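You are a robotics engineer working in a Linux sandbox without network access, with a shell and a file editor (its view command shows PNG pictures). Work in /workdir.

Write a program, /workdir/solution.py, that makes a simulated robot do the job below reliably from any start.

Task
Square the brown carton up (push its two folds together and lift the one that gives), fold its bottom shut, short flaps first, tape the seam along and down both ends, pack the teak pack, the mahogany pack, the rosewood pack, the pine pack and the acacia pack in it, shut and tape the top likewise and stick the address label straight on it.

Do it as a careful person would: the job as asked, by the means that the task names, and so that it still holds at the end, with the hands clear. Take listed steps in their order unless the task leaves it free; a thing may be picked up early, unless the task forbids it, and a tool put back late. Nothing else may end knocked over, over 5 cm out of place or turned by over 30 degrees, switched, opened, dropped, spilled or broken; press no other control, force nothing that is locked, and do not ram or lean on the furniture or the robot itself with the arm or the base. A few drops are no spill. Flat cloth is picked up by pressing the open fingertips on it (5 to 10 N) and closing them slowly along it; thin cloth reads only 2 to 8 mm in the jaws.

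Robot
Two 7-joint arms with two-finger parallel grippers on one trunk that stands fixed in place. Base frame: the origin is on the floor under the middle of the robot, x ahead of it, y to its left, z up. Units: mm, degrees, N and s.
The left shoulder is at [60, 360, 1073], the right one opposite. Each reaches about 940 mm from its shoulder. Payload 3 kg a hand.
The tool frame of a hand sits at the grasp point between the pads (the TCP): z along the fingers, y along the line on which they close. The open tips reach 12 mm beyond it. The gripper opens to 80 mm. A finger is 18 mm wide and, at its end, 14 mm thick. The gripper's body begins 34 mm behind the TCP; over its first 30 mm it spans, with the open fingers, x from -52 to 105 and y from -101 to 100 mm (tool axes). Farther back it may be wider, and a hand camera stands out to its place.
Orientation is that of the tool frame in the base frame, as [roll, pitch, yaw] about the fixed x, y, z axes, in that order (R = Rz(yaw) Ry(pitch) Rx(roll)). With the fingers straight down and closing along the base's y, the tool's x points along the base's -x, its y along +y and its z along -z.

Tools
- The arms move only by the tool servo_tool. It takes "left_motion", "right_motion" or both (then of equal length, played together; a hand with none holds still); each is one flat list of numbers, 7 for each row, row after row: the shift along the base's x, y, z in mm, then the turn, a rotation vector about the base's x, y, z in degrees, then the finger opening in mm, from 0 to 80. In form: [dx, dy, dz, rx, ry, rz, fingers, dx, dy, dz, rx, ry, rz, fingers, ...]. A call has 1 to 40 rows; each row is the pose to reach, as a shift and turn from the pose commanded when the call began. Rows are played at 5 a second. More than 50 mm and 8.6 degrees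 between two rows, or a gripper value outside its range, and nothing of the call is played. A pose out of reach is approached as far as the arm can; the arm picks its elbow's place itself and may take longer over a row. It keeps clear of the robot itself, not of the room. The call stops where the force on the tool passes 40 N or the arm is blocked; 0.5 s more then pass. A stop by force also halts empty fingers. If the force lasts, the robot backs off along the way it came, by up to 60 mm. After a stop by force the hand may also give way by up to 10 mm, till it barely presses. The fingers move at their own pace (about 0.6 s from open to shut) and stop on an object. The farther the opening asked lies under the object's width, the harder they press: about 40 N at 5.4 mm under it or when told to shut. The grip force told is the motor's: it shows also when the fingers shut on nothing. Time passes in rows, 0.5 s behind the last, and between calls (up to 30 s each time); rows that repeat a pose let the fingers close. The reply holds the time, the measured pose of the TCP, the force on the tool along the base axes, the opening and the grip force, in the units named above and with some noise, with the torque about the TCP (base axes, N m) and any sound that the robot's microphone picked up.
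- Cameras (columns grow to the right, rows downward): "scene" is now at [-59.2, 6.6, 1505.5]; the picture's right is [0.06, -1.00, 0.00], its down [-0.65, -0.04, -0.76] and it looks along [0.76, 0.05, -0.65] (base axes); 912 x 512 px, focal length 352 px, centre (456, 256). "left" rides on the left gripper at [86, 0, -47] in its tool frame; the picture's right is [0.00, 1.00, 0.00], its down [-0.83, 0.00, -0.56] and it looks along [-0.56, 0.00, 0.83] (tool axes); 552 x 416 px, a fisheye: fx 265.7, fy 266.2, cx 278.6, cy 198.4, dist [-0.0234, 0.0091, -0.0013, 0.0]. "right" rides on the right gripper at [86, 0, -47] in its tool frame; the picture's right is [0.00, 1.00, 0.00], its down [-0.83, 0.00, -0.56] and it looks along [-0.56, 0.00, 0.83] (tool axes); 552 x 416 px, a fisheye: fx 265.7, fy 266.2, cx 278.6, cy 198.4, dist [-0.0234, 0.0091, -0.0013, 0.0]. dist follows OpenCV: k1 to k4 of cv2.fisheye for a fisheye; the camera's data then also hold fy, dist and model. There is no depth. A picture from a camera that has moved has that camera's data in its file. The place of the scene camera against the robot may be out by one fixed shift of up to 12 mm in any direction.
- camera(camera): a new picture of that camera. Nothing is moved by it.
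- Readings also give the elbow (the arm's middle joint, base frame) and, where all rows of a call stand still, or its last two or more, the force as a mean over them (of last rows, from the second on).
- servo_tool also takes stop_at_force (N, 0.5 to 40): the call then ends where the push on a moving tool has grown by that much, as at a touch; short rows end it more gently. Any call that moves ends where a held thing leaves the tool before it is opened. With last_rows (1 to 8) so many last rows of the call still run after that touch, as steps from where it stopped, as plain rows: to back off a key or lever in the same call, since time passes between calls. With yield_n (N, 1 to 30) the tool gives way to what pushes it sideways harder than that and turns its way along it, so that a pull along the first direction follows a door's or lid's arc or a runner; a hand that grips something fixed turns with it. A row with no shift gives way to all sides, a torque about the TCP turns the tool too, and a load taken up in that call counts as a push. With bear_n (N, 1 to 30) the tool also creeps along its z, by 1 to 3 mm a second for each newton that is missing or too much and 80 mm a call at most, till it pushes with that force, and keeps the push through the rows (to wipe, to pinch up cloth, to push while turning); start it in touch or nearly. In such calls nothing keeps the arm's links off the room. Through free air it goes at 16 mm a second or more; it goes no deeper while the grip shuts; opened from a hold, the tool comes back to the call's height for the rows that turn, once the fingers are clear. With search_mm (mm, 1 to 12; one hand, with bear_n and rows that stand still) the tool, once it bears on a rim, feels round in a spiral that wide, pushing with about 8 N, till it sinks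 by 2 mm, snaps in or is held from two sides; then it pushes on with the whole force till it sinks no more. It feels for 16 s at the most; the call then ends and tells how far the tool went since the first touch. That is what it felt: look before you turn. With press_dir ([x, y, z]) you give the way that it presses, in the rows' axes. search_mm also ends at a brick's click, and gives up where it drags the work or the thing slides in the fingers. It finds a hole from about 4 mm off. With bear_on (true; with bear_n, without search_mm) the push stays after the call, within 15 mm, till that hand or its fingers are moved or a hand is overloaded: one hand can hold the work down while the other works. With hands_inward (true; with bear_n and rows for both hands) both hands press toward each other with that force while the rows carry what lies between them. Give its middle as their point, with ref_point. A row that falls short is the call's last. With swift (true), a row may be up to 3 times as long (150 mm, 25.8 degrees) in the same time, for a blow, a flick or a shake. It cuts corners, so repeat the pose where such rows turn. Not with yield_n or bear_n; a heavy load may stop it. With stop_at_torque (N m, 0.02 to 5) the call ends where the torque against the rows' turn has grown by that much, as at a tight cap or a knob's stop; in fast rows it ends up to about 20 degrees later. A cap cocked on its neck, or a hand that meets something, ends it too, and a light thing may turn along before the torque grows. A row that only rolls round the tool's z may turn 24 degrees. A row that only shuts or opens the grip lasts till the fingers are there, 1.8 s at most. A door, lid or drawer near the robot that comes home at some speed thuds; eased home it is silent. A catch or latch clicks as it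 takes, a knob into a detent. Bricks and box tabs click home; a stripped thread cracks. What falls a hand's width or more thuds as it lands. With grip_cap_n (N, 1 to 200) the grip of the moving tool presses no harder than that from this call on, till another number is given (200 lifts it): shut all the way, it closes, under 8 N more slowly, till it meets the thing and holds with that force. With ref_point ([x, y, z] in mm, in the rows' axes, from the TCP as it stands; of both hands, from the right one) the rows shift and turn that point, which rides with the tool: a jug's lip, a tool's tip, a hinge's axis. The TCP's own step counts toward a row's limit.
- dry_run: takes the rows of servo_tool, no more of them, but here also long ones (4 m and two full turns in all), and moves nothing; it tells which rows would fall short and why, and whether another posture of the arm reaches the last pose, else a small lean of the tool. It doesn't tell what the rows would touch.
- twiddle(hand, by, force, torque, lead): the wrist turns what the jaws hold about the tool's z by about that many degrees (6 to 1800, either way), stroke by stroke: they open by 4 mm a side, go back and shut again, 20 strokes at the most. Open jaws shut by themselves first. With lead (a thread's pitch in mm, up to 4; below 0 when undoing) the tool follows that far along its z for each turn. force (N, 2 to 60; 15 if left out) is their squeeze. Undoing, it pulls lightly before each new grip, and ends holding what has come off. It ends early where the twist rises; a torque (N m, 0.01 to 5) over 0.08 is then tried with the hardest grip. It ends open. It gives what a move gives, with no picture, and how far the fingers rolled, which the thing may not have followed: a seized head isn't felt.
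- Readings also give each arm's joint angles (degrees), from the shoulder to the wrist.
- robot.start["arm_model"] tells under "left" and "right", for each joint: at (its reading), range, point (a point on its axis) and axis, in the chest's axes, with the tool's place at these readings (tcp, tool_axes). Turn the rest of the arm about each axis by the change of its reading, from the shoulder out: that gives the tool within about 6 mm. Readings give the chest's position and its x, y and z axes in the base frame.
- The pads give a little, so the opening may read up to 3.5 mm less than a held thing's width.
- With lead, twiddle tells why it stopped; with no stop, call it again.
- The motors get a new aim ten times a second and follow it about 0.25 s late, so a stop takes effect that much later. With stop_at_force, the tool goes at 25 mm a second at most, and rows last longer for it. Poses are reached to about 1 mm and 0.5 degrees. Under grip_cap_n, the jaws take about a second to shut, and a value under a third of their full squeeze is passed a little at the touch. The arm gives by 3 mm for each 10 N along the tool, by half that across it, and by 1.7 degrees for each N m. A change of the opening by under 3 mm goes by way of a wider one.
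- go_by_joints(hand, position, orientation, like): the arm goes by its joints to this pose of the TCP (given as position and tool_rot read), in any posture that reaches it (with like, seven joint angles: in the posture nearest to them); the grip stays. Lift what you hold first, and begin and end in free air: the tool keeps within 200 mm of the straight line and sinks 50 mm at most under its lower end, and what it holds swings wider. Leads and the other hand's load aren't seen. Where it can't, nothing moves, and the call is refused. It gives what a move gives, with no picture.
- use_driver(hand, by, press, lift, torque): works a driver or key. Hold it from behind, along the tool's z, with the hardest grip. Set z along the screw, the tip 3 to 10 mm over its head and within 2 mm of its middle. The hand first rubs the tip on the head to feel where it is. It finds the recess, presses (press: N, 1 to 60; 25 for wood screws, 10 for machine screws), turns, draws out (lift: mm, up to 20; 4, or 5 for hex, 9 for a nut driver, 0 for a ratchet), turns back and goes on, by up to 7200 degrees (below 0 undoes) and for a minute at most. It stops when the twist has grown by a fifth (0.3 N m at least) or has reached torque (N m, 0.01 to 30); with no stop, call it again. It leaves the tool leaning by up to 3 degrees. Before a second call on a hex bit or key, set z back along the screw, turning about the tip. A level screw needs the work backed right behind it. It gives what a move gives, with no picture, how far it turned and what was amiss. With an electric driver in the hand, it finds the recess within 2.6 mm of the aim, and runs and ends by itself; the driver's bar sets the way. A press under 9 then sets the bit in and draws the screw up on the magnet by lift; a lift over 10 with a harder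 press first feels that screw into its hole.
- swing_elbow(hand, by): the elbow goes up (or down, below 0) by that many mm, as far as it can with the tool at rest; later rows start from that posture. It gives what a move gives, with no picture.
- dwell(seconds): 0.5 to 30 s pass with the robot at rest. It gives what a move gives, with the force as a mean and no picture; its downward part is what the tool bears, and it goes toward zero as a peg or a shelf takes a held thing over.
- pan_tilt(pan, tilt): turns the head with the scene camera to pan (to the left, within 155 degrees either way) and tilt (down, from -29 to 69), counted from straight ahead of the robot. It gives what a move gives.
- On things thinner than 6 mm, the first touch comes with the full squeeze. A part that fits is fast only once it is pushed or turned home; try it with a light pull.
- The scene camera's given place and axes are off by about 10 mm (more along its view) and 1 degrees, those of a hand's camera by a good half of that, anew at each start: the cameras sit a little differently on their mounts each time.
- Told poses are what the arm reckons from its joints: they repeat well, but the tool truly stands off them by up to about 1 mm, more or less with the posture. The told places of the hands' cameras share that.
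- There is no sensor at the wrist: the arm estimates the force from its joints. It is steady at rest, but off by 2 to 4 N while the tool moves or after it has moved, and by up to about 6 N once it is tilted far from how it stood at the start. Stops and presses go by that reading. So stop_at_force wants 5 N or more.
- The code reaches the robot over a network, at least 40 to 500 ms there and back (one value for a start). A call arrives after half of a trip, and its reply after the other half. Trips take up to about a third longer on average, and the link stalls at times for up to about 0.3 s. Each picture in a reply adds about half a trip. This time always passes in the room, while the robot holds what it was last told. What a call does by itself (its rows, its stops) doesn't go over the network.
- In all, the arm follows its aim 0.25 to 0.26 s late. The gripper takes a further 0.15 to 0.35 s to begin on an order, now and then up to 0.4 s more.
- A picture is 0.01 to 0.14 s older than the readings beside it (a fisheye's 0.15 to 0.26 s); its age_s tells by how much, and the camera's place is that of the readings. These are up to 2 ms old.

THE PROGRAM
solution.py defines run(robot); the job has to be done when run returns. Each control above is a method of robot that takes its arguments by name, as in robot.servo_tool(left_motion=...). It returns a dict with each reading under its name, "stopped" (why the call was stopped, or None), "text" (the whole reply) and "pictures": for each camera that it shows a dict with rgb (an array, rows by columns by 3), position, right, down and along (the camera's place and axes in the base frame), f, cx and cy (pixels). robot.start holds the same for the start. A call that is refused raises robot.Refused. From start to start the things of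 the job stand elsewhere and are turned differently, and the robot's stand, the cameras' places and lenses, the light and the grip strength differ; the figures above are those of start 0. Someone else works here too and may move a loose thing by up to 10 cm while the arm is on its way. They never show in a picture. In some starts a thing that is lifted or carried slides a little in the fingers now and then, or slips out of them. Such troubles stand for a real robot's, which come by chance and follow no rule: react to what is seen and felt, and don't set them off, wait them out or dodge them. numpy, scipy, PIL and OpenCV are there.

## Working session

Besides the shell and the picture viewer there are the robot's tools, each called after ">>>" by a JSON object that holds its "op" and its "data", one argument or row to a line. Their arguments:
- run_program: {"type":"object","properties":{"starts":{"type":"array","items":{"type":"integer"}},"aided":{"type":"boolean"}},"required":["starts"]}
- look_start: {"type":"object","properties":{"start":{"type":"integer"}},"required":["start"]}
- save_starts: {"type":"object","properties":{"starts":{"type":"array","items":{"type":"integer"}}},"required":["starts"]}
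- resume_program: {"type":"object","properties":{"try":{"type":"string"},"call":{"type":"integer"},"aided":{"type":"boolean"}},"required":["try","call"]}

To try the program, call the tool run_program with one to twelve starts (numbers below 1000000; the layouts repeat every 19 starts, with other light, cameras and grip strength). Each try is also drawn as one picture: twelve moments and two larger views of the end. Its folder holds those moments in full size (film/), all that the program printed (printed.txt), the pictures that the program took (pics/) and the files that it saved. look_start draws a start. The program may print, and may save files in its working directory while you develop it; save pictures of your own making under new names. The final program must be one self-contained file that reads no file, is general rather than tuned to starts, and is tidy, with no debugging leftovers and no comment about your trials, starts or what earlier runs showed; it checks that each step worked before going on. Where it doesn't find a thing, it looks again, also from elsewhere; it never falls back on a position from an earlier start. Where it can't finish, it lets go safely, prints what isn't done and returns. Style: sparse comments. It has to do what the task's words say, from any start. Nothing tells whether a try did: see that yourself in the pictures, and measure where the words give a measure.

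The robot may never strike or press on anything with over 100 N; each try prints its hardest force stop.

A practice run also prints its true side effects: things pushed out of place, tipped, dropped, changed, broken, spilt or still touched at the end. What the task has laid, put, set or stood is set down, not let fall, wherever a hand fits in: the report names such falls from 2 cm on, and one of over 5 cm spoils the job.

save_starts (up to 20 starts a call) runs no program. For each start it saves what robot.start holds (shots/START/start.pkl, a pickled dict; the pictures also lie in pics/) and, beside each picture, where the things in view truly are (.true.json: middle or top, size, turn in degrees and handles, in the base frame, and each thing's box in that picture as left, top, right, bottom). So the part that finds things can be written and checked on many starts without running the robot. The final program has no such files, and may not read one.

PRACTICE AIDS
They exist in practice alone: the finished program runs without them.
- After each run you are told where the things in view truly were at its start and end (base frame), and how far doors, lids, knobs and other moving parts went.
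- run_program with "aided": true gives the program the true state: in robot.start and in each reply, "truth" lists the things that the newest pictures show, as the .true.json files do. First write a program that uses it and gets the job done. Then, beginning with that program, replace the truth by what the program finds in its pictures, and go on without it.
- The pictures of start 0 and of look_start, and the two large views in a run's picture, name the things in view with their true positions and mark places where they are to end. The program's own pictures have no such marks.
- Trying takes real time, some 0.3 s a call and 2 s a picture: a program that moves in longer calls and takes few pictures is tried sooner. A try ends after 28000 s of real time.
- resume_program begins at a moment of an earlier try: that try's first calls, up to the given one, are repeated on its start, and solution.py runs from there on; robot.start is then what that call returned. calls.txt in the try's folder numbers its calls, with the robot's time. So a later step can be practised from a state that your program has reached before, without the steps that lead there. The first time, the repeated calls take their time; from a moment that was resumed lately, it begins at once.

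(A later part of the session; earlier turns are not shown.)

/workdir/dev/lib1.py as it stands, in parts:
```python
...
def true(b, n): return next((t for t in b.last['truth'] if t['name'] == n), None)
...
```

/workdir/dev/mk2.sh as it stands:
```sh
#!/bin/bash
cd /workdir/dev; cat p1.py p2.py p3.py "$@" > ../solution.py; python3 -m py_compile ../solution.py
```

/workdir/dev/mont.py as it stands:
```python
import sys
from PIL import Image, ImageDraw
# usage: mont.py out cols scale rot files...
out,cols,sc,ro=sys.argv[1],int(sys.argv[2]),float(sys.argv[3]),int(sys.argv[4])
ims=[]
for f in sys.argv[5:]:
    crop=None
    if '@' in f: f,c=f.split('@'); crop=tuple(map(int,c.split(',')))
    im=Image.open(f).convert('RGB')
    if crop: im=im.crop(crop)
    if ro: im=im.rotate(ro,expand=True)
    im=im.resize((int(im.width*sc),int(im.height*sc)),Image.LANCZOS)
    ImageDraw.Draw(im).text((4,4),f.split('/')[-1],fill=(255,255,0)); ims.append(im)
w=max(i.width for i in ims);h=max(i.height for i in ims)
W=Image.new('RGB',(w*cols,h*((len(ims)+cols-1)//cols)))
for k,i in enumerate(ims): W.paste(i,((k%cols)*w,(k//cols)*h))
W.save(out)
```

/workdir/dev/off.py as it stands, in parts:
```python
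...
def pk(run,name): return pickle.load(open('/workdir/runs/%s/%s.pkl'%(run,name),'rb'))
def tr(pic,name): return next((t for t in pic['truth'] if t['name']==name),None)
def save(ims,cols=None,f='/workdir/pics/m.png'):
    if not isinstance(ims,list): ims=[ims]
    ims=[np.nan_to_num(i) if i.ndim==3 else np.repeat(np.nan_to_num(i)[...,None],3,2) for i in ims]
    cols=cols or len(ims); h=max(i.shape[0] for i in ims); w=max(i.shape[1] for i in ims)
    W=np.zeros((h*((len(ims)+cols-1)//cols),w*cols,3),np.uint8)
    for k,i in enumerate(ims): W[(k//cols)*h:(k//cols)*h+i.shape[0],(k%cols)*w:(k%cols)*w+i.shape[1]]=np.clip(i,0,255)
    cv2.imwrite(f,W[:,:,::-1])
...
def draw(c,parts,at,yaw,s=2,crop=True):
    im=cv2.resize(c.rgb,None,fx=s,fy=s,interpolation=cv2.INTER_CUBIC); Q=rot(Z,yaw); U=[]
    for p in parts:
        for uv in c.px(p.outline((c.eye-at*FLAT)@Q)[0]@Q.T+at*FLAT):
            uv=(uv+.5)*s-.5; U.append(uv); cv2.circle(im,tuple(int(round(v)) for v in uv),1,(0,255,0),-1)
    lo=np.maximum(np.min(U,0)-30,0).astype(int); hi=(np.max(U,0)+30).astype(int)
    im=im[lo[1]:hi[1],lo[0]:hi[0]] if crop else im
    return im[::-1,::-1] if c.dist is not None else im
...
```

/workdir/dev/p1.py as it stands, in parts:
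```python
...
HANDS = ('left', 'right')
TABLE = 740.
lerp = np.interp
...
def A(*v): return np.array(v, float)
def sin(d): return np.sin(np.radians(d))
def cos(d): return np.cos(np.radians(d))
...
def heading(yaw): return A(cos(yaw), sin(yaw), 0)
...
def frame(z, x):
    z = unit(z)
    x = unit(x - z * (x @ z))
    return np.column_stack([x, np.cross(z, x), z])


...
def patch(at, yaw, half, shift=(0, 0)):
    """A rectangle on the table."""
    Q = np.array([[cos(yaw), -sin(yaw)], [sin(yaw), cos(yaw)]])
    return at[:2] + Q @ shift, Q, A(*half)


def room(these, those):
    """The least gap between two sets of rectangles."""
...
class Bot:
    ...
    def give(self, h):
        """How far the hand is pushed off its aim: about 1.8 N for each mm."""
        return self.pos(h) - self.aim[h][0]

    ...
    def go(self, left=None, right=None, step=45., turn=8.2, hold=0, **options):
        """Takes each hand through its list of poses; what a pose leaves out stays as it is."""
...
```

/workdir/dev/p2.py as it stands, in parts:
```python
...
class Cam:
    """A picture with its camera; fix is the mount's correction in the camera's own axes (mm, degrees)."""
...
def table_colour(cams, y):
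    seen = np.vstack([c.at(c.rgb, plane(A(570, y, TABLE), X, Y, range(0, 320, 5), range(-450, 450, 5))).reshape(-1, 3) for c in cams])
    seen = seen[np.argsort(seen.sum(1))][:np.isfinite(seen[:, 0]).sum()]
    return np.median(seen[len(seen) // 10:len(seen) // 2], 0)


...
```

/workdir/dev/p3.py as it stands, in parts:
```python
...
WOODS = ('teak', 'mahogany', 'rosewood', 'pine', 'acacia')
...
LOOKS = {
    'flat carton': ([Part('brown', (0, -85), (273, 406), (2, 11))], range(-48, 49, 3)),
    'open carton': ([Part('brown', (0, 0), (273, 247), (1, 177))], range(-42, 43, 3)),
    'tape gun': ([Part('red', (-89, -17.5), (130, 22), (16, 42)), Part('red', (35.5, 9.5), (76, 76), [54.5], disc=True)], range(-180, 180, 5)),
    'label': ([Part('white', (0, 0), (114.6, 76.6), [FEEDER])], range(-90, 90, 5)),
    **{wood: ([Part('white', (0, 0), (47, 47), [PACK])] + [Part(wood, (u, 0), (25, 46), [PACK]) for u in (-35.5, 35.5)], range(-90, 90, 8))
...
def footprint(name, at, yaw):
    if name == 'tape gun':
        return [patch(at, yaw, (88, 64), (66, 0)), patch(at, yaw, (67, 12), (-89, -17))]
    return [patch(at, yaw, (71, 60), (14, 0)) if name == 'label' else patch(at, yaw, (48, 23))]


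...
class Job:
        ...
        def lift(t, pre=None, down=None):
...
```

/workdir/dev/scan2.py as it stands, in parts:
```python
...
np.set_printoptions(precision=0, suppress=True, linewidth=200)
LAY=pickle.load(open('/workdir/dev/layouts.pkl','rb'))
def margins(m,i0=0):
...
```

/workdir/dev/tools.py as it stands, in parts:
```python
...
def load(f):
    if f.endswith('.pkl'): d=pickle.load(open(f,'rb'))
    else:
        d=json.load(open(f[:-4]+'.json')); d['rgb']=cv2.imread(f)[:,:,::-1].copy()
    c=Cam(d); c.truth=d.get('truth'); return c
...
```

```bash
cd /workdir/runs; for s in 196 203 200 192; do echo == $s; awk '/STEP square/{n++} n==1' 058_start$s/log.txt | grep -v "reach\|locate:.*|" | sed 's/ q\[[^]]*\]//g' | head -22 | cut -c1-260; done
```

```text
== 196
STEP square () call 35
  pic 042l locate:588<square:639 in [685.0, 15.0, 828.0] -90.0; left wall 2.0
  pic 043r locate:588<square:639 in [685.0, 15.0, 828.0] -90.0; left wall 2.0
  find flat carton x2 score 0.55 fit 0.42 [733.6  15.8] -0.6 err [3.6 0.8] -0.6
#44 t=60 square:663 | l [735. 153. 776.] g[0.3 0.4 0.2] F[ 1. -1.  0.] 60.1/0 | r [ 722. -289.  782.] g[-0.2  0.   1.2] F[-1. -0.  0.] 30.0/0
#45 t=62 square:664 | l [735. 153. 754.] g[0.3 0.3 0.6] F[-0. -0.  1.] 60.1/0 | r [ 722. -289.  758.] g[ 0.  -0.3 -0.4] F[-1.  2.  1.] 30.0/0
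#46 t=64 square:665 | l [738. 145. 754.] g[ 2.6 14.9  0.6] F[-1. 25.  2.] 60.1/0 | r [ 722. -281.  758.] g[ -0.6 -15.3  -0.1] F[ -3. -25.   4.] 30.0/1
  !! stopped in row 25 (left hand): the force on the tool passed its limit at 40 N (the readings are from after the stop); the commanded pose is now the measured one ['stopped in row 25 (left hand): the force on the tool passed its limit at 40 N (the readings 
#47 t=70 square:667 | l [736.  78. 755.] g[0. 0. 0.] F[ 1.  2. -2.] 60.1/0 | r [ 723. -282.  893.] g[0. 0. 0.] F[-2. -2.  1.] 30.0/0
TROUBLE Trouble('stopped in row 25 (left hand): the force on the tool passed its limit at 40 N (the readings are from after the stop); the commanded pose is now the measured one')
#48 t=73 withdraw:542 | l [ 735.   78. 1030.] g[-0.2  0.2  0.1] F[ 2. -2. -0.] 60.1/0 heard: thud
#49 t=75 withdraw:542 | r [ 723. -281. 1030.] g[-0.4  0.8  0.2] F[-1.  1. -2.] 30.0/0
#52 t=80 withdraw:544 | l [ 430.  470. 1100.] g[ 0.5 -0.3 -0.3] F[-0. -1.  1.] 80.0/0 | r [ 431. -470. 1100.] g[0.8 0.2 0. ] F[-1.  1. -1.] 80.0/0
== 203
STEP square () call 29
  pic 036l locate:588<square:639 in [685.0, 215.0, 828.0] -90.0; left wall 2.0
  pic 037r locate:588<square:639 in [685.0, 215.0, 828.0] -90.0; left wall 2.0
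  find flat carton x2 score 0.58 fit 0.37 [734.8 216.9] -1.5 err [4.8 1.9] -1.5
#38 t=55 square:663 | l [738. 354. 776.] g[0.  0.1 0.6] F[-0. -1. -0.] 60.1/0 | r [719. -88. 781.] g[ 0.4 -0.6  0.4] F[-1.  1.  0.] 30.4/0
#39 t=58 square:664 | l [738. 354. 755.] g[-0.2 -0.2  0.9] F[ 0. -0. -1.] 60.1/0 | r [719. -88. 758.] g[ 0.4 -0.4 -0.2] F[-0. -0.  1.] 30.4/0
#40 t=60 square:665 | l [740. 348. 756.] g[ 1.8 16.6  2.6] F[ 4. 28.  1.] 60.4/1 | r [721. -80. 757.] g[  1.7 -15.1  -1.5] F[ -5. -28.   6.] 30.7/2
#41 t=66 square:667 | l [736. 257. 756.] g[0.7 2.7 0.6] F[ 1.  6. -4.] 60.1/0 | r [720. -79. 908.] g[ 0.9 -1.9  2.4] F[-1. -2.  4.] 30.4/1
#43 t=77 square:670 | l [739. 352. 754.] g[ 0.2 -0.3  0.6] F[ 0. -0. -1.] 60.1/0 | r [719. -87. 858.] g[ 0.2 -0.3 -0.3] F[ 0. -0. -1.] 30.4/0
  !! stopped in row 15 (right hand): the force on the tool passed its limit at 40 N (the readings are from after the stop); the commanded pose is now the measured one ['stopped in row 15 (right hand): the force on the tool passed its limit at 40 N (the reading
#44 t=81 square:672 | l [738. 354. 754.] g[0. 0. 0.] F[ 1. -1. -0.] 60.1/0 | r [728. -54. 779.] g[0. 0. 0.] F[-1. -0.  1.] 60.1/0
TROUBLE Trouble('stopped in row 15 (right hand): the force on the tool passed its limit at 40 N (the readings are from after the stop); the commanded pose is now the measured one')
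#45 t=84 withdraw:542 | l [ 738.  354. 1029.] g[-0.3 -0.3 -0.8] F[-0. -2.  0.] 60.1/0
#46 t=87 withdraw:542 | r [ 728.  -53. 1030.] g[-0.4  0.7  0. ] F[ 1. -0. -2.] 60.1/0
#48 t=92 withdraw:544 | l [ 430.  470. 1100.] g[-0.3 -0.5  0.3] F[-0. -0. -1.] 79.9/0 | r [ 430. -470. 1100.] g[-0.1  0.5  0.2] F[ 1. -1. -2.] 79.9/0
== 200
STEP square () call 30
  pic 037l locate:588<square:639 in [615.0, 50.0, 828.0] -85.0; left wall 2.0
  pic 038r locate:588<square:639 in [615.0, 50.0, 828.0] -85.0; left wall 2.0
  find flat carton x2 score 0.59 fit 0.49 [653.7  54.2] 5.8 err [-5.3  0.2] 0.8
#39 t=48 square:663 | l [640. 191. 776.] g[-0.   0.   0.4] F[-1.  0.  1.] 60.0/0 | r [ 677. -250.  780.] g[ 0.5 -0.2 -0.3] F[ 1. -1. -0.] 30.0/0
#40 t=50 square:664 | l [640. 191. 754.] g[0.3 0.  0.1] F[-2. -1.  0.] 60.0/0 | r [ 677. -250.  758.] g[ 0.1 -0.  -0.7] F[ 1. -1. -0.] 30.0/0
#41 t=52 square:665 | l [642. 183. 754.] g[-0.3 15.  -0. ] F[-8. 30.  6.] 60.2/0 | r [ 676. -243.  758.] g[  2.1 -15.7  -0.1] F[  6. -30.   3.] 30.2/0
  !! stopped in row 22 (left hand): the force on the tool passed its limit at 40 N (the readings are from after the stop); the commanded pose is now the measured one ['stopped in row 22 (left hand): the force on the tool passed its limit at 40 N (the readings 
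#42 t=56 square:667 | l [644. 136. 754.] g[0. 0. 0.] F[-2.  2.  0.] 60.0/0 | r [ 676. -244.  872.] g[0. 0. 0.] F[ 2. -4. -1.] 30.0/0
TROUBLE Trouble('stopped in row 22 (left hand): the force on the tool passed its limit at 40 N (the readings are from after the stop); the commanded pose is now the measured one')
#43 t=60 withdraw:542 | l [ 644.  137. 1029.] g[-0.3  0.6 -0.7] F[-1.  0. -0.] 60.0/0 heard: thud
#44 t=62 withdraw:542 | r [ 676. -242. 1031.] g[0.4 2.  1.1] F[ 2. -1. -1.] 30.0/0
#47 t=66 withdraw:544 | l [ 430.  471. 1100.] g[ 0.4  0.6 -0.1] F[-1. -0.  0.] 79.9/0 | r [ 430. -469. 1101.] g[0.4 1.  0.6] F[ 1. -0.  0.] 79.7/0
== 192
STEP square () call 49
  pic 056l locate:588<square:639 in [678.0, 131.0, 828.0] -96.0; left wall 2.0
  pic 057r locate:588<square:639 in [678.0, 131.0, 828.0] -96.0; left wall 2.0
  find flat carton x2 score 0.56 fit 0.51 [725.6 125.9] -6.5 err [ 3.6 -0.1] -0.5
#58 t=72 square:663 | l [741. 262. 776.] g[-0.  -0.1  0.6] F[-1.  1.  0.] 60.1/0 | r [ 683. -176.  780.] g[-0.1 -0.4 -0.2] F[ 1. -1.  1.] 29.9/0
#59 t=74 square:664 | l [742. 262. 754.] g[0.4 0.  0.1] F[-1.  1.  0.] 60.1/0 | r [ 683. -176.  758.] g[-0.   0.3 -0.4] F[ 0. -1.  0.] 29.9/0
#60 t=76 square:665 | l [742. 255. 756.] g[ 3.4 15.9  2.2] F[ 3. 27.  2.] 60.1/0 | r [ 686. -168.  757.] g[ -0.  -14.5  -1.1] F[ -4. -28.   4.] 30.4/1
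#61 t=82 square:667 | l [731. 166. 755.] g[ 0.7  2.8 -0. ] F[-1.  6. -2.] 60.3/1 | r [ 685. -167.  906.] g[ 0.4 -1.1  0.9] F[-2. -4.  2.] 30.1/0
#63 t=93 square:670 | l [741. 260. 753.] g[ 0.1 -0.5 -0.3] F[0. 0. 1.] 60.1/0 | r [ 683. -175.  858.] g[-0.  -0.2 -0.5] F[ 1. -1. -0.] 29.9/0
#64 t=97 square:672 | l [742. 262. 754.] g[ 0.7 -0.4  0. ] F[0. 0. 1.] 60.1/0 | r [ 695. -142.  771.] g[0.  0.1 0.5] F[ 1. -1. -0.] 60.1/0
#65 t=103 square:673 | l [726. 129. 794.] g[ 0.3  0.1 -0. ] F[-3.  4. -4.] 60.1/0 | r [ 700. -102.  926.] g[ 0.5 -0.4  6.2] F[ 2. -2. 11.] 61.8/4
#66 t=109 square:674 | l [743. 278. 954.] g[ 0.3 -0.1  0.3] F[-4. -0. -1.] 60.1/0 | r [703. -65. 919.] g[-0.3  1.8  4.6] F[ 1. -0.  9.] 60.5/1
#67 t=113 square:676 | r [713.  14. 874.] g[-0.1  0.1 -0.5] F[ 0. -2.  0.] 60.1/0
#69 t=130 square:679 | r [700. -99. 926.] g[-0.1  0.6  0.1] F[ 1. -0.  1.] 60.1/0
#70 t=133 square:680 | r [708. -30. 926.] g[-0.2  0.   0.1] F[ 1. -2.  2.] 59.8/0
#71 t=134 square:681 | r [ 706.  -45. 1005.] g[-0.5 -0.2 -0.7] F[ 1. -1. -1.] 60.1/0
  pic 078l locate:588<square:683 in [666.0, 11.0, 828.0] -96.0; left wall 92.0
  pic 079r locate:588<square:683 in [666.0, 11.0, 828.0] -96.0; left wall 92.0
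  find open carton x2 score 0.70 fit 0.61 [710.5   6.6] -6.1 err [-0.5  0.6] -0.1
STEP stand_up () call 79
  pic 083l locate:588<stand_up:716 in [666.0, 11.0, 828.0] -96.0; left wall 92.0
  pic 084r locate:588<stand_up:716 in [666.0, 11.0, 828.0] -96.0; left wall 92.0
```

```bash
cd /workdir/runs; cat ../dev/job.py | sed -n '/def square/,/^def roll/p' | head -80; ls 058_start196 | head -50; ls 058_start196/film
```

```text
def square(b, o, yaw):
    f, e = heading(yaw), heading(yaw + 90)

    def at_fold(side, a, z, tilt, g, ahead=0):
        R = frame(-Z * cos(tilt) - side * e * sin(tilt), x=side * e)
        return o + e * a + f * ahead + Z * z - R @ A(-9, 0, 12), R, g

    def squeeze(t, pre):
        shift = 170 * (cos(2) - cos(t))
        tilt = lerp(t, [40, 64], [5, 21])
        return (at_fold(1, 120 + 3.5 * sin(t) - shift - pre, 1 + 18 * sin(tilt), tilt, 60),
                at_fold(-1, -121.5 - 170 * cos(t) - shift + pre, 170 * sin(t) - 1, -12, 30, -8))

    def lift(t, pre=None, down=None):
        pre = lerp(t, [6, 12, 25, 80, 92], [4, 6, 3, 2.5, 1]) if pre is None else pre
        down = lerp(t, [75, 88, 110, 130], [1, 7, 5, 3]) if down is None else down
        foot = -120 - 170 * (cos(2) - cos(min(t, 75)))
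        rock, rise = lerp(t, [25, 75, 88, 100], [0, 12, 12, 0]), lerp(t, [25, 75, 88], [0, 12, 12])
        tilt, wall = max(5 + rise, min(t, 88) - 40), t + rock
        left = at_fold(1, foot + 240 * cos(rise) + 3.5 * sin(wall) - pre - 4 * sin(tilt), 2.6 + 240 * sin(rise), tilt, 60)
        u, v = e * cos(rock) + Z * sin(rock), Z * cos(rock) - e * sin(rock)
        R = frame(-v * cos(12) + u * sin(12), x=-f)
        touch = -3.5 * sin(wall) + (9 - 3.5 * cos(wall)) * .21 if wall < 78 else max((9 * cos(wall) - 3.5) / sin(wall), -9.2)
        corner = o + e * (foot - 170 * cos(t)) + Z * (3.5 + 170 * sin(t))
        return left, (corner + u * (touch + pre) - v * (9 + down) - R @ A(0, -30, 12), R, 60)

    def both(pairs, **options):
        return b.go(left=[p[0] for p in pairs], right=[p[1] for p in pairs], **options)

    l, r = squeeze(2, -6)
    b.go(left=over(b, 'left', up(l, 20), 900), right=over(b, 'right', up(r, 20), 900))
    b.go(left=l, right=r, step=8)
    both([squeeze(2, 16)], step=4, hold=2); b.show('squeeze')
    both([squeeze(t, lerp(t, [4, 10, 22], [16, 9, 3])) for t in (3, 4, 5, 6, 7, 8, 10, 12, *range(13, 65, 3))], hold=1); b.show('open'); log(b)
    b.robot.dwell(seconds=6)
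    back = [(squeeze(t, lerp(t, [12, 30], [-8, 0]))[0], squeeze(t, 0)[1]) for t in range(60, 11, -4)]
    both(back + [(back[-1][0], shifted(back[-1][1], -e * 6)), (back[-1][0], shifted(back[-1][1], Z * 70 - e * 6))]); log(b)
    l, r = lift(6, -8, 0)
    b.go(left=[l], right=[up(r, 70), up(r, 25), r], step=25); log(b)
    both([lift(t) for t in (6, *range(6, 88, 3), 88)], hold=1); b.show('lifted'); log(b); assert true(b,'brown carton left wall')['now']>60
    l = lift(88)[0]
    b.go(left=[shifted(l, e * a + Z * z) for a, z in ((0, -15), (8, -20), (25, -15), (50, 30), (150, 160))],
         right=[lift(t)[1] for t in (90, 93, 96, 100, 100)], step=12)
    b.go(right=[lift(t)[1] for t in np.arange(100, 133, 2.5)], hold=2); b.show('over', 'r'); log(b)
    b.robot.dwell(seconds=15)
    b.go(right=[lift(t, -2, -2)[1] for t in range(130, 100, -5)] + [shifted(lift(100, -2, -2)[1], -e * 30 + Z * 4)]); log(b)
    b.mv('right', shifted(b.aim['right'], e * 70), step=8, hold=1)
    b.mv('right', shifted(b.aim['right'], -e * 15), shifted(b.aim['right'], -e * 15 + Z * 80)); log(b)


def wall_grip(c, n, tilt, lean):
    R = frame(-n * cos(tilt) - lean * sin(tilt), x=lean)
    return c - R @ A(9, 0, 12), R, 20


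def roll(b, middle, yaw, grip, tilt, to, to_yaw):
005s.pkl
007l.pkl
008r.pkl
010l.pkl
011r.pkl
013l.pkl
014r.pkl
016l.pkl
017r.pkl
019l.pkl
020r.pkl
022l.pkl
023r.pkl
030s.pkl
035l.pkl
042l.pkl
043r.pkl
061l.pkl
062r.pkl
069s.pkl
074l.pkl
081l.pkl
082r.pkl
089s.pkl
096l.pkl
097r.pkl
104s.pkl
109l.pkl
116l.pkl
117r.pkl
124s.pkl
129l.pkl
136l.pkl
137r.pkl
144s.pkl
149l.pkl
161l.pkl
162r.pkl
169s.pkl
174l.pkl
181l.pkl
182r.pkl
189s.pkl
194l.pkl
201l.pkl
202r.pkl
209s.pkl
214l.pkl
221l.pkl
222r.pkl
00_0s.png
01_32s.png
02_70s.png
03_95s.png
04_127s.png
05_173s.png
06_224s.png
07_284s.png
08_365s.png
09_414s.png
10_440s.png
11_480s.png
```

```bash
cd /workdir; ls runs/058_start200/film runs/058_start203/film | tr '\n' ' '; python3 -c "
import cv2; print(cv2.imread('runs/058_start196/film/02_70s.png').shape)"; sed -n 46,49p runs/058_start196/calls.txt | cut -c1-600; python3 dev/mont.py pics/m.png 2 1 0 runs/058_start196/film/02_70s.png runs/058_start200/film/02_*.png runs/058_start203/film/02_*.png runs/058_start203/film/03_*.png
```

```text
runs/058_start200/film: 00_0s.png 01_17s.png 02_52s.png 03_79s.png 04_101s.png 05_125s.png 06_161s.png 07_188s.png 08_241s.png 09_279s.png 10_333s.png 11_336s.png  runs/058_start203/film: 00_0s.png 01_33s.png 02_58s.png 03_100s.png 04_120s.png 05_163s.png 06_194s.png 07_237s.png 08_278s.png 09_343s.png 10_383s.png 11_406s.png (400, 640, 3)
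46 64.3 s servo_tool
47 69.8 s servo_tool
48 72.9 s servo_tool
49 74.7 s servo_tool
```

View /workdir/pics/m.png

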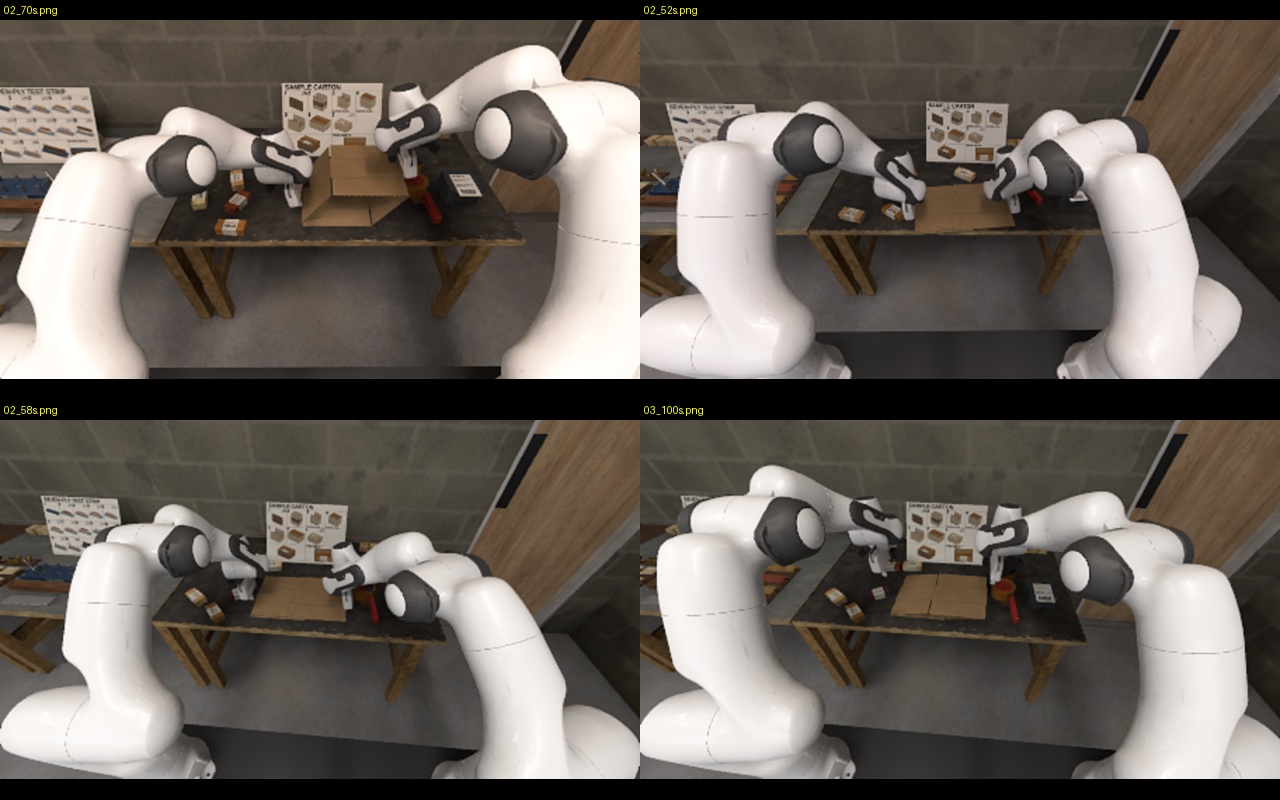

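```bash
cd /workdir/runs; ls -d 04[0-3]* 039*; for d in 039_start6 043_start6; do echo $d; ls $d | head -5; head -24 $d/printed.txt | cut -c1-250; done; grep -n "def log" -A12 ../dev/aid.py ../dev/lib1.py | head -30
```

```text
039_start6
040_start1
040_start10
040_start16
040_start20
040_start29
040_start35
041_start6
042_start6
043_start6
039_start6
calls.txt
film
film.png
pics
printed.txt
   (old truth for red tape gun)
[730.  15. 740.] 0.0 (array([ 744., -363.,  769.]), 5.0)
squeeze t=10.5
    l [732.3 143.4 753.8] err [ 2.3 14.3  0.1] 1.1 F [-2.7 25.2  1. ] gap 60.5 0.8 [ 14  53   4  86   1  40 -75] [625.  64. -75.]
    r [ 722.2 -281.9  758.3] err [  0.2 -15.2  -0.2] 0.7 F [ -0.1 -27.4   3.8] gap 30.5 0.1 [ 14  48  -5  95 -13  40 -70] [596.  64. -74.]
open t=16.5
    l [729.9  53.9 755. ] err [-0.1  1.4 -0.4] 0.2 F [-0.9  4.2 -1.2] gap 60.2 0.1 [  9  58  16  83  12  35 -82] [636.  59. -80.]
    r [ 722.3 -281.1  905.8] err [ 0.3 -1.4  0.4] 0.2 F [ 1.1 -5.8  1.9] gap 30.5 0.1 [ 13  32  -4  98 -12  53 -73] [586.  76. -77.]
    T: C [730.0, -79.0, 744.0] yaw -90.0 tilt 1; in [686.0, -80.0, 831.0] -90.0; left wall 66
    T: C [730.0, 10.0, 742.0] yaw -90.0 tilt 0; in [686.0, 10.0, 828.0] -90.0; left wall 10
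    T: C [730.0, 11.0, 742.0] yaw -90.0 tilt 0; in [686.0, 10.0, 828.0] -90.0; left wall 8
lifted t=37.8
    l [729.9  17.9 793.7] err [-0.1  0.1 -0.1] 0.4 F [-2.1  0.2 -3.2] gap 60.0 0.1 [  -7   63   37   84   27   32 -104] [629.  59. -99.]
    r [ 730.3 -215.1  926.7] err [ 0.3 -0.6  6.5] 0.5 F [ 3.2 -2.8 10. ] gap 62.8 4.7 [  8  32  -1  97  32  52 -12] [586.  73.  -1.]
    T: C [731.0, -114.0, 767.0] yaw -90.0 tilt 12; in [686.0, -132.0, 851.0] -90.0; left wall 100
over t=47.2
    r [729.5 -97.4 874.2] err [-0.5 -0.  -0.6] 0.3 F [ 2.6 -1.5  2. ] gap 60.5 0.5 [22 41 -4 89 19 47  8] [616.  70.  15.]
    T: C [731.0, -110.0, 742.0] yaw -90.0 tilt 0; in [686.0, -110.0, 828.0] -90.0
    T: C [731.0, -109.0, 742.0] yaw -90.0 tilt 0; in [686.0, -109.0, 828.0] -90.0; left wall 94
    T: C [731.0, -106.0, 742.0] yaw -90.0 tilt 0; in [686.0, -106.0, 828.0] -90.0; left wall 94
[ 731. -106.  740.] 0.0
held t=76.3
    l [735.9  23.3 880.3] err [ 1.8  6.1 -0.2] 0.5 F [-1.6  9.8  2.7] gap 19.5 0.1 [-24  66  53  94  98  36 -75] [573.  55. -43.]
    r [ 734.3 -251.9  880.8] err [ 0.2 -6.7  0.3] 0.4 F [ 2.8 -9.  -0.8] gap 20.8 1.1 [-14  45   9 104 102  76 -61] [544.  75. -40.]
043_start6
calls.txt
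film
film.png
pics
printed.txt
slide t=139.5
    r [ 700.  -384.2  786.6] err [-0.7 -0.3  0.6] 0.1 F [3.1 0.  0.2] gap 22.0 20.7 [ 22  44 -25 104  28  38 -25] [558.  59.  -7.]
gun t=162.4
    l [581.9 -48.7 944.1] err [ 0.4 -1.7  7.8] 0.4 F [ 0.2 -2.4 13.4] gap 78.2 0.1 [ 40  21  -1 116 -58  25  89] [496.  41.  64.]
    r [ 704.3 -343.5  769.9] err [-0.3 -0.3  0.9] 0.5 F [0.7 0.2 2.3] gap 22.0 21.5 [  5  41  -2 116  16   5 -16] [513.  29.  -5.]
start t=170.9 [ 762.2  -46.8 1132.5] err [-0.2  0.2  0.2] 0.2 F [ 3.3  1.1 -5.6] T [-0.04, 0.38, 0.5] gap 22.0 20.7 [18 32 -9 81 82 72 61] []
    T: C [676.0, 40.0, 876.0] yaw -180.0 tilt 90; back B 90; back T 1; front B 90; front T 1; right B 90
touch t=173.3 [ 762.   -47.6 1124.1] err [-0.4 -0.6  4.3] 0.2 F [3.9 1.  2. ] T [-0.09, 0.33, 0.53] gap 22.0 20.3 [18 32 -8 82 82 72 60] ['heard: rip']
half t=176.7 [ 662.9  -48.1 1123.8] err [ 0.5 -1.1  4. ] 0.5 F [6.1 0.8 2.5] T [0.15, 0.24, 0.6] gap 22.0 21.1 [ 21  15  -7 107  84  67  52] ['heard: rip, rip, rip']
side t=183.7
    l [685.9  10.8 943.5] err [-0.1 -1.   7.2] 0.4 F [-4.2  1.2 15. ] gap 59.5 0.1 [  6  34  21  98  41  41 -98] [578.  62. -86.]
    r [ 662.1  -48.1 1124. ] err [-0.3 -1.1  4.2] 0.4 F [4.1 2.  2. ] gap 22.0 20.8 [ 21  15  -7 107  84  67  52] [533.  70.  73.]
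    T: C [676.0, 40.0, 876.0] yaw -180.0 tilt 90; back B 90; front B 90; front T 1; in [676.0, -47.0, 921.0] -180.0; right B 91
edge t=187.3 [ 559.3  -47.8 1123.8] err [ 0.1 -0.8  4. ] 0.5 F [5.6 0.9 4. ] T [-0.03, 0.12, 0.63] gap 22.0 21.0 [ 22  -1  -4 127  86  62  48] ['heard: rip, rip']
round t=190.9 [359.7 -48.  953. ] err [-0.1 -1.  -0.3] 0.9 F [ 2.   1.  -5.7] T [0.2, 0.16, 0.27] gap 22.0 20.6 [ 27  -2   2 167 137  79 -79] []
wall t=192.5 [362.  -48.2 952.6] err [-2.8 -1.2 -0.7] 1.0 F [-4.6  1.3 -5.5] T [0.16, 0.25, 0.28] gap 22.0 21.4 [ 27  -2   2 167 136  79 -79] ['heard: rip']
down t=195.7 [361.9 -46.7 911.3] err [-2.9  0.3  0. ] 0.8 F [-4.4  0.7 -3.9] T [-0.07, 0.47, 0.56] gap 22.0 20.8 [ 26   9   2 164 136  84 -85] ['heard: rip']
    T: C [677.0, 40.0, 876.0] yaw -179.0 tilt 90; back B 90; front B 90; front T 1; in [678.0, -47.0, 921.0] -179.0; right B 91
cut -60 t=198.7 [406.1 -48.1 996.7] err [-0.1 -1.1  0.3] 0.4 F [ 1.4  0.6 -7.8] T [0.21, 0.11, 0.24] gap 22.8 21.0 [ 26 -10   2 160 126  60 -37] []
cut -50 t=200.3 [ 429.1  -47.4 1018.5] err [ 0.3 -0.4 -0.1] 0.2 F [ 1.   0.5 -6.3] T [0.05, 0.26, 0.17] gap 22.8 21.0 [ 26 -11   2 155 120  56 -20] []
cut -46 t=201.5 [ 438.6  -47.6 1026.3] err [-0.3 -0.6 -0.1] 0.3 F [ 1.6  1.5 -7.1] T [0.21, 0.37, 0.18] gap 22.8 21.1 [ 26 -11   1 153 116  55 -14] []
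cut -42 t=202.7 [ 449.2  -47.7 1033.4] err [-0.3 -0.7 -0. ] 0.2 F [ 2.2  0.6 -7. ] T [0.08, 0.35, 0.41] gap 22.8 20.9 [ 25 -10   1 151 113  55  -7] []
cut -38 t=203.9 [ 459.5  -47.4 1039.5] err [ 0.3 -0.4 -0.2] 0.3 F [ 0.1  0.7 -6.5] T [0.08, 0.25, 0.12] gap 22.8 21.4 [ 25 -10   0 149 110  55   0] []
away t=206.1 [ 448.7  -47.8 1160.6] err [-0.1 -0.8  0.8] 0.4 F [ 3.6  1.6 -7.3] T [0.1, 0.35, 0.36] gap 22.2 21.1 [ 25 -24   1 146  95  51  30] ['heard: snap']
../dev/aid.py:1:def log(b, name=None):
../dev/aid.py-2-    b.snap('scene', name); tell(b)
../dev/aid.py-3-def ft(b,tag,h='right'):
../dev/aid.py-4-    print(tag,'t=%.1f'%b.last['time'],b.pos(h),'err',b.pos(h)-b.aim[h][0],'%.1f'%angle(b.ori(h),b.aim[h][1]),'F',b.force(h),'T',[round(x,2) for x in b.last[h+'_torque']],'gap',b.gap(h),b.last[h+'_grip_force'],b.joints(h).round().astype(int),[l for l in b.last['text'].split('\n') if 'heard' in l])
../dev/aid.py-5-def thing(b, n):
../dev/aid.py-6-    for t in b.robot.start.get('truth') or []: SEEN.setdefault(t['name'], t)
../dev/aid.py-7-    b.snap('scene')
../dev/aid.py-8-    for t in b.last['truth']: SEEN[t['name']] = t
../dev/aid.py-9-    if not true(b, n): print('   (old truth for %s)' % n)
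../dev/aid.py-10-    return SEEN[n]
../dev/aid.py-11-SEEN = {}
../dev/aid.py-12-def see_box(b, hinge):
../dev/aid.py-13-    t = thing(b, 'brown carton inside')
```

```bash
cd /workdir/dev; python3 - <<'E'
exec(open('off.py').read())
import json
L=pickle.load(open('layouts.pkl','rb'))
for k in sorted(L):
    o,yaw=L[k]['flat carton']; f,e=heading(yaw),heading(yaw+90); o=A(*o[:2],0)
    s=''
    if 'tape gun' in L[k]:
        g,gy=L[k]['tape gun']; g=A(*g[:2],0); u,w=heading(gy),heading(gy-90)
        rel=lambda p:'(%4d,%4d)'%((p-o)@f,(p-o)@e+290)
        s='roll %s handle %s..%s'%(rel(g+36*u-11*w),rel(g-25*u+17*w),rel(g-155*u+17*w))
    pk_=[(room([patch(o+e*138,yaw,(46,9))],footprint(n,A(*v[0][:2],0),v[1])),n) for n,v in L[k].items() if n in WOODS]
    print(k,s,'left finger room %.0f %s'%min(pk_))
for n in (9,6):
    print([ (t['name'],t.get('centre'),t.get('yaw'),t.get('size')) for t in json.load(open('/workdir/shots/%d/pics/000_scene.true.json'%n)) if 'gun' in t['name'] or t['name']=='brown carton'])
E
cd ..; python3 dev/mont.py pics/m.png 2 2 0 shots/9/pics/000_scene.png@330,150,650,330 runs/058_start203/pics/*scene*.png@330,150,650,330 2>&1 | tail -1; ls runs/058_start203/pics | head
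```

```text
0  left finger room 62 rosewood
1 roll (  94, -80) handle (  29, -94)..( -97, -65) left finger room 61 mahogany
2 roll (  98, -73) handle (  42,-111)..( -85,-132) left finger room -2 mahogany
3 roll (  97, -55) handle (  43, -94)..( -84,-120) left finger room 67 teak
4  left finger room 21 rosewood
5 roll (  42, -63) handle ( -15, -96)..(-145,-108) left finger room 18 rosewood
6 roll (  48, -73) handle (  -9,-107)..(-138,-118) left finger room 53 rosewood
7 roll ( -16,-117) handle ( -83,-117)..(-202, -64) left finger room 13 teak
8 roll ( 149, -58) handle (  87, -84)..( -42, -81) left finger room 77 acacia
9 roll (  33, -54) handle ( -33, -63)..(-157, -25) left finger room 43 mahogany
10 roll ( 148, -57) handle (  96,-100)..( -28,-134) left finger room 8 teak
11 roll ( 182, -20) handle ( 136, -69)..(  16,-118) left finger room 47 rosewood
12  left finger room 26 mahogany
13 roll (  48, -73) handle (  -9,-107)..(-138,-118) left finger room 5 rosewood
14 roll ( 146, -91) handle (  86,-122)..( -42,-127) left finger room 33 teak
15 roll ( 184,-111) handle ( 120,-129)..(  -8,-109) left finger room 34 mahogany
16 roll ( 162, -60) handle ( 100, -87)..( -29, -85) left finger room 3 acacia
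17 roll (  48, -73) handle (  -9,-107)..(-138,-118) left finger room -16 rosewood
18 roll ( 210, -51) handle ( 160, -96)..(  37,-137) left finger room 23 rosewood
FileNotFoundError: [Errno 2] No such file or directory: 'runs/058_start203/pics/*scene*.png'
000_left.json
000_left.png
000_right.json
000_right.png
000_scene.json
000_scene.png
005_scene.json
005_scene.png
007_left.json
007_left.pngTraceback (most recent call last):
  File "<stdin>", line 14, in <module>
TypeError: string indices must be integers, not 'str'
```

```bash
cd /workdir/dev; cat > x1.py <<'E'


def run(robot):
    b = Bot(robot)
    o, yaw = A(733.6, 15.8, 740), -.6
    f, e = heading(yaw), heading(yaw + 90)
    def at_fold(o, e, side, a, z, tilt, opening, ahead=0):
        R = frame(-Z * cos(tilt) - side * e * sin(tilt), side * e)
        return o + e * a + np.cross(e, Z) * ahead + Z * z - R @ A(-9, 0, 12), R, opening
    def squeeze(t, pre):
        shift, tilt = 170 * (cos(2) - cos(t)), lerp(t, [40, 64], [5, 21])
        return (at_fold(o, e, 1, 120 + 3.5 * sin(t) - shift - pre, 1 + 18 * sin(tilt), tilt, 60),
                at_fold(o, e, -1, -121.5 - 170 * cos(t) - shift + pre, 170 * sin(t) - 1, -12, 30, -8))
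    b.aim = dict(zip(HANDS, squeeze(2, 16)))
    np.set_printoptions(precision=1, suppress=True, linewidth=200)
    for ts in ((3, 4, 5, 6, 7, 8, 10, 12, *range(13, 38, 3)), (40, 43), (46,), (49,), (52,), (55,), (58,), (61,), (64,)):
        try: b.go(*map(list, zip(*[squeeze(t, lerp(t, [4, 10, 22], [16, 9, 3])) for t in ts])))
        except Trouble as e_: print(e_)
        print(ts[-1], *[(b.give(h), A(*b.last[h + '_contact_force']).round(), b.last[h + '_torque']) for h in HANDS])
        if ts[-1] in (43, 55):
            T = robot.camera(camera='left')['truth']; print([(t['name'][13:], t.get('centre'), t.get('now'), t.get('tilt')) for t in T if t['name'] in ('brown carton', 'brown carton left wall')])
E
./mk2.sh x1.py
```

```text
(no output)
```

>>> {"op": "resume_program", "data": {
  "try": "058_start196",
  "call": 46,
  "aided": true
}}

```text
start 196: the program ran to its end; ended at 76 s after 11 calls; force stops 0; side effects: sample carton right is still touched; sample carton left is still touched; picture: runs/059_start196/film.png
truly, at the start (base frame, mm): brown carton middle [730.0, 15.0, 742.0], turned -90.0 degrees; teak pack middle [581.0, 299.0, 754.0], turned 86.0 degrees; brown carton inside top [685.0, 15.0, 828.0], turned -90.0 degrees; mahogany pack middle [701.0, 301.0, 754.0], turned -25.0 degrees; rosewood pack middle [857.0, 191.0, 754.0], turned 138.0 degrees; pine pack middle [723.0, 445.0, 754.0], turned -167.0 degrees; acacia pack middle [824.0, 328.0, 754.0], turned 15.0 degrees; address label middle [725.0, -515.0, 815.0], turned -90.0 degrees; brown carton back bottom flap middle [636.0, -155.0, 752.0], turned to 0.0 degrees (shut 90.0, open 0.0); brown carton right bottom flap middle [640.0, -190.0, 745.0],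 turned to -0.0 degrees (shut 90.0, open 0.0); brown carton back wall middle [730.0, -155.0, 752.0], turned to 178.0 degrees (shut 90.0, open 0.0); brown carton front bottom flap middle [636.0, 15.0, 742.0], turned to 0.0 degrees (shut 90.0, open 0.0); brown carton left bottom flap middle [640.0, 50.0, 749.0], turned to 0.0 degrees (shut 90.0, open 0.0); red tape gun middle [744.0, -363.0, 769.0], turned 5.0 degrees; brown carton back top flap middle [824.0, -155.0, 752.0], turned to 0.0 degrees (shut 90.0, open 0.0); brown carton left wall middle [730.0, 50.0, 749.0], turned to 2.0 degrees (shut 90.0, open 0.0)
truly, at the end (base frame, mm): brown carton middle [730.0, -77.0, 744.0], turned -90.0 degrees; teak pack middle [581.0, 299.0, 754.0], turned 86.0 degrees; mahogany pack middle [701.0, 301.0, 754.0], turned -25.0 degrees; pine pack middle [723.0, 445.0, 754.0], turned -167.0 degrees; acacia pack middle [824.0, 328.0, 754.0], turned 15.0 degrees; address label middle [725.0, -515.0, 815.0], turned -90.0 degrees; brown carton left wall middle [730.0, 8.0, 826.0], turned to 65.5 degrees (shut 90.0, open 0.0); brown carton right wall middle [730.0, -236.0, 819.0], turned to 65.5 degrees (shut 90.0, open 0.0); brown carton left top flap middle [820.0, 8.0, 826.0], turned to 0.0 degrees (shut 90.0, open 0.0); brown carton right bottom flap middle [640.0, -235.0, 819.0], turned to -0.0 degrees (shut 90.0, open 0.0); brown carton left bottom flap middle [640.0, 8.0, 826.0], turned to 0.0 degrees (shut 90.0, open 0.0); brown carton back wall middle [730.0, -151.0, 901.0], turned to 114.5 degrees (shut 90.0, open 0.0); brown carton right top flap middle [820.0, -235.0, 819.0], turned to -0.0 degrees (shut 90.0, open 0.0); brown carton back bottom flap middle [636.0,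 -151.0, 901.0], turned to 0.0 degrees (shut 90.0, open 0.0); brown carton front top flap middle [824.0, -77.0, 744.0], turned to 0.0 degrees (shut 90.0, open 0.0); red tape gun middle [744.0, -363.0, 769.0], turned 5.0 degrees
truly, parts that move: brown carton back bottom flap turns from 90 (shut) to 0 (open) degrees: 0 at the start, 0 to 0 on the way, 0 at the end; brown carton right bottom flap turns from 90 (shut) to 0 (open) degrees: -0 at the start, -0 to -0 on the way, -0 at the end; brown carton back wall turns from 90 (shut) to 0 (open) degrees: 178 at the start, 114.5 to 178 on the way, 114.5 at the end; brown carton front bottom flap turns from 90 (shut) to 0 (open) degrees: 0 at the start, 0 to 0 on the way, 0 at the end; brown carton left bottom flap turns from 90 (shut) to 0 (open) degrees: 0 at the start, 0 to 0 on the way, 0 at the end; brown carton back top flap turns from 90 (shut) to 0 (open) degrees: 0 at the start, 0 to 0 on the way, 0 at the end; brown carton left wall turns from 90 (shut) to 0 (open) degrees: 2 at the start, 2 to 65.5 on the way, 65.5 at the end; brown carton left top flap turns from 90 (shut) to 0 (open) degrees: 0 at the start, 0 to 0 on the way, 0 at the end
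37 (array([0.6, 2.8, 0.2]), array([0., 6., 1.]), [0.05, -0.24, 0.29]) (array([ 0.2, -2.2,  0.5]), array([-2., -5.,  2.]), [-0.09, -0.09, 0.12])
43 (array([ 1. ,  2.5, -0.4]), array([ 1.,  5., -2.]), [0.1, 0.02, 0.22]) (array([ 0.5, -2.8,  0.7]), array([-1., -3.,  2.]), [-0.32, 0.01, 0.1])
[('', [731.0, -29.0, 742.0], None, 0), ('left wall', [731.0, 31.0, 803.0], 43.1, None)]
46 (array([ 1. ,  2.6, -0.2]), array([ 1.,  5., -2.]), [0.09, 0.03, 0.18]) (array([ 0.5, -2.3,  0.9]), array([-2., -4.,  1.]), [-0.24, -0.02, 0.05])
49 (array([ 0.4,  3. , -0.4]), array([ 2.,  6., -1.]), [0.07, 0.12, 0.26]) (array([ 0.4, -2.3,  0.6]), array([-1., -5.,  3.]), [-0.12, 0.14, 0.05])
52 (array([ 0.5,  3. , -0.5]), array([ 2.,  5., -0.]), [-0.04, 0.09, 0.22]) (array([-0. , -2.3,  0.6]), array([-2., -5.,  2.]), [-0.07, -0.07, 0.11])
55 (array([ 0.8,  1.6, -0.4]), array([2., 4., 1.]), [0.16, 0.21, 0.27]) (array([ 0.5, -1.9,  1.8]), array([-1., -5.,  3.]), [-0.17, 0.11, 0.04])
[('', [730.0, -56.0, 743.0], None, 1), ('left wall', [730.0, 18.0, 818.0], 56.3, None)]
58 (array([ 0.9,  2.1, -0. ]), array([ 2.,  4., -0.]), [0.09, 0.19, 0.25]) (array([-0.1, -1.8,  1.5]), array([-1., -2.,  2.]), [-0.28, -0.02, 0.04])
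61 (array([0.8, 2.5, 0.5]), array([ 1.,  4., -1.]), [0.17, 0.09, 0.17]) (array([ 0.2, -2. ,  1. ]), array([-2., -3.,  2.]), [-0.29, 0.01, 0.05])
64 (array([ 0.6,  2.6, -0.1]), array([ 1.,  5., -1.]), [0.11, 0.12, 0.18]) (array([ 0.7, -1.4,  1.2]), array([-2., -4.,  2.]), [-0.23, 0.08, 0.08])
```

```bash
cd /workdir/dev
cat >> off.py <<'E'
def pcam(run,name):
    p=pk(run,name); return Cam(p,p['fix'] if p['fix'] is not None else np.zeros(6),p['table'] if p['table'] is not None else table_colour([Cam(p)],0))
def tp(pic,name,dy=0):
    t=tr(pic,name); return A(*t.get('centre',t.get('top'))[:2],TABLE),t['yaw']+dy
E
python3 - <<'E'
exec(open('off.py').read())
ims=[]
for run,names,est in (('058_start203',('036l','037r'),(A(734.8,216.9,740),-1.5)),('058_start196',('061l','062r'),(A(732,6,740),2))):
    for n in names:
        c=pcam(run,n); ims.append(draw(c,LOOKS['flat carton'][0],*est,s=1,crop=False))
save(ims,2)
E
grep "find flat" ../runs/058_start196/log.txt | sed -n 5,12p; grep "find flat" ../runs/058_start203/log.txt | sed -n 5,9p
```

```text
  find flat carton x2 score 0.35 fit 0.16 [739.5  22.9] 12.5 err [ 7.5 16.9] 10.5
  find flat carton x1 score 0.40 fit 0.40 [742.8   1.1] 2.6 err [10.8 -4.9] 0.6
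  find flat carton x1 score 0.51 fit 0.45 [731.5   4.8] 2.0 err [-0.5 -1.2] -0.0
  find flat carton x2 score 0.34 fit 0.20 [736.5  37.8] 11.6 err [ 4.5 31.8] 9.6
  find flat carton x1 score 0.40 fit 0.40 [742.8   1.1] 2.6 err [10.8 -4.9] 0.6
  find flat carton x2 score 0.35 fit 0.19 [721.4  24.9] -8.6 err [-10.6  18.9] -10.6
  find flat carton x1 score 0.40 fit 0.40 [742.8   1.1] 2.5 err [10.8 -4.9] 0.5
  find flat carton x1 score 0.51 fit 0.45 [731.5   4.3] 2.1 err [-0.5 -1.7] 0.1
  find flat carton x2 score 0.45 fit 0.28 [741.2 213.5] 2.2 err [6.2 0.5] 3.2
  find flat carton x1 score 0.51 fit 0.75 [746.8 241.1] -0.9 err [11.8 28.1] 0.1
  find flat carton x2 score 0.47 fit 0.23 [738.8 220.2] 2.7 err [3.8 7.2] 3.7
  find flat carton x1 score 0.51 fit 0.76 [746.6 241.1] -0.9 err [11.6 28.1] 0.1
  find flat carton x2 score 0.47 fit 0.24 [739.5 220.4] 3.2 err [4.5 7.4] 4.2
```

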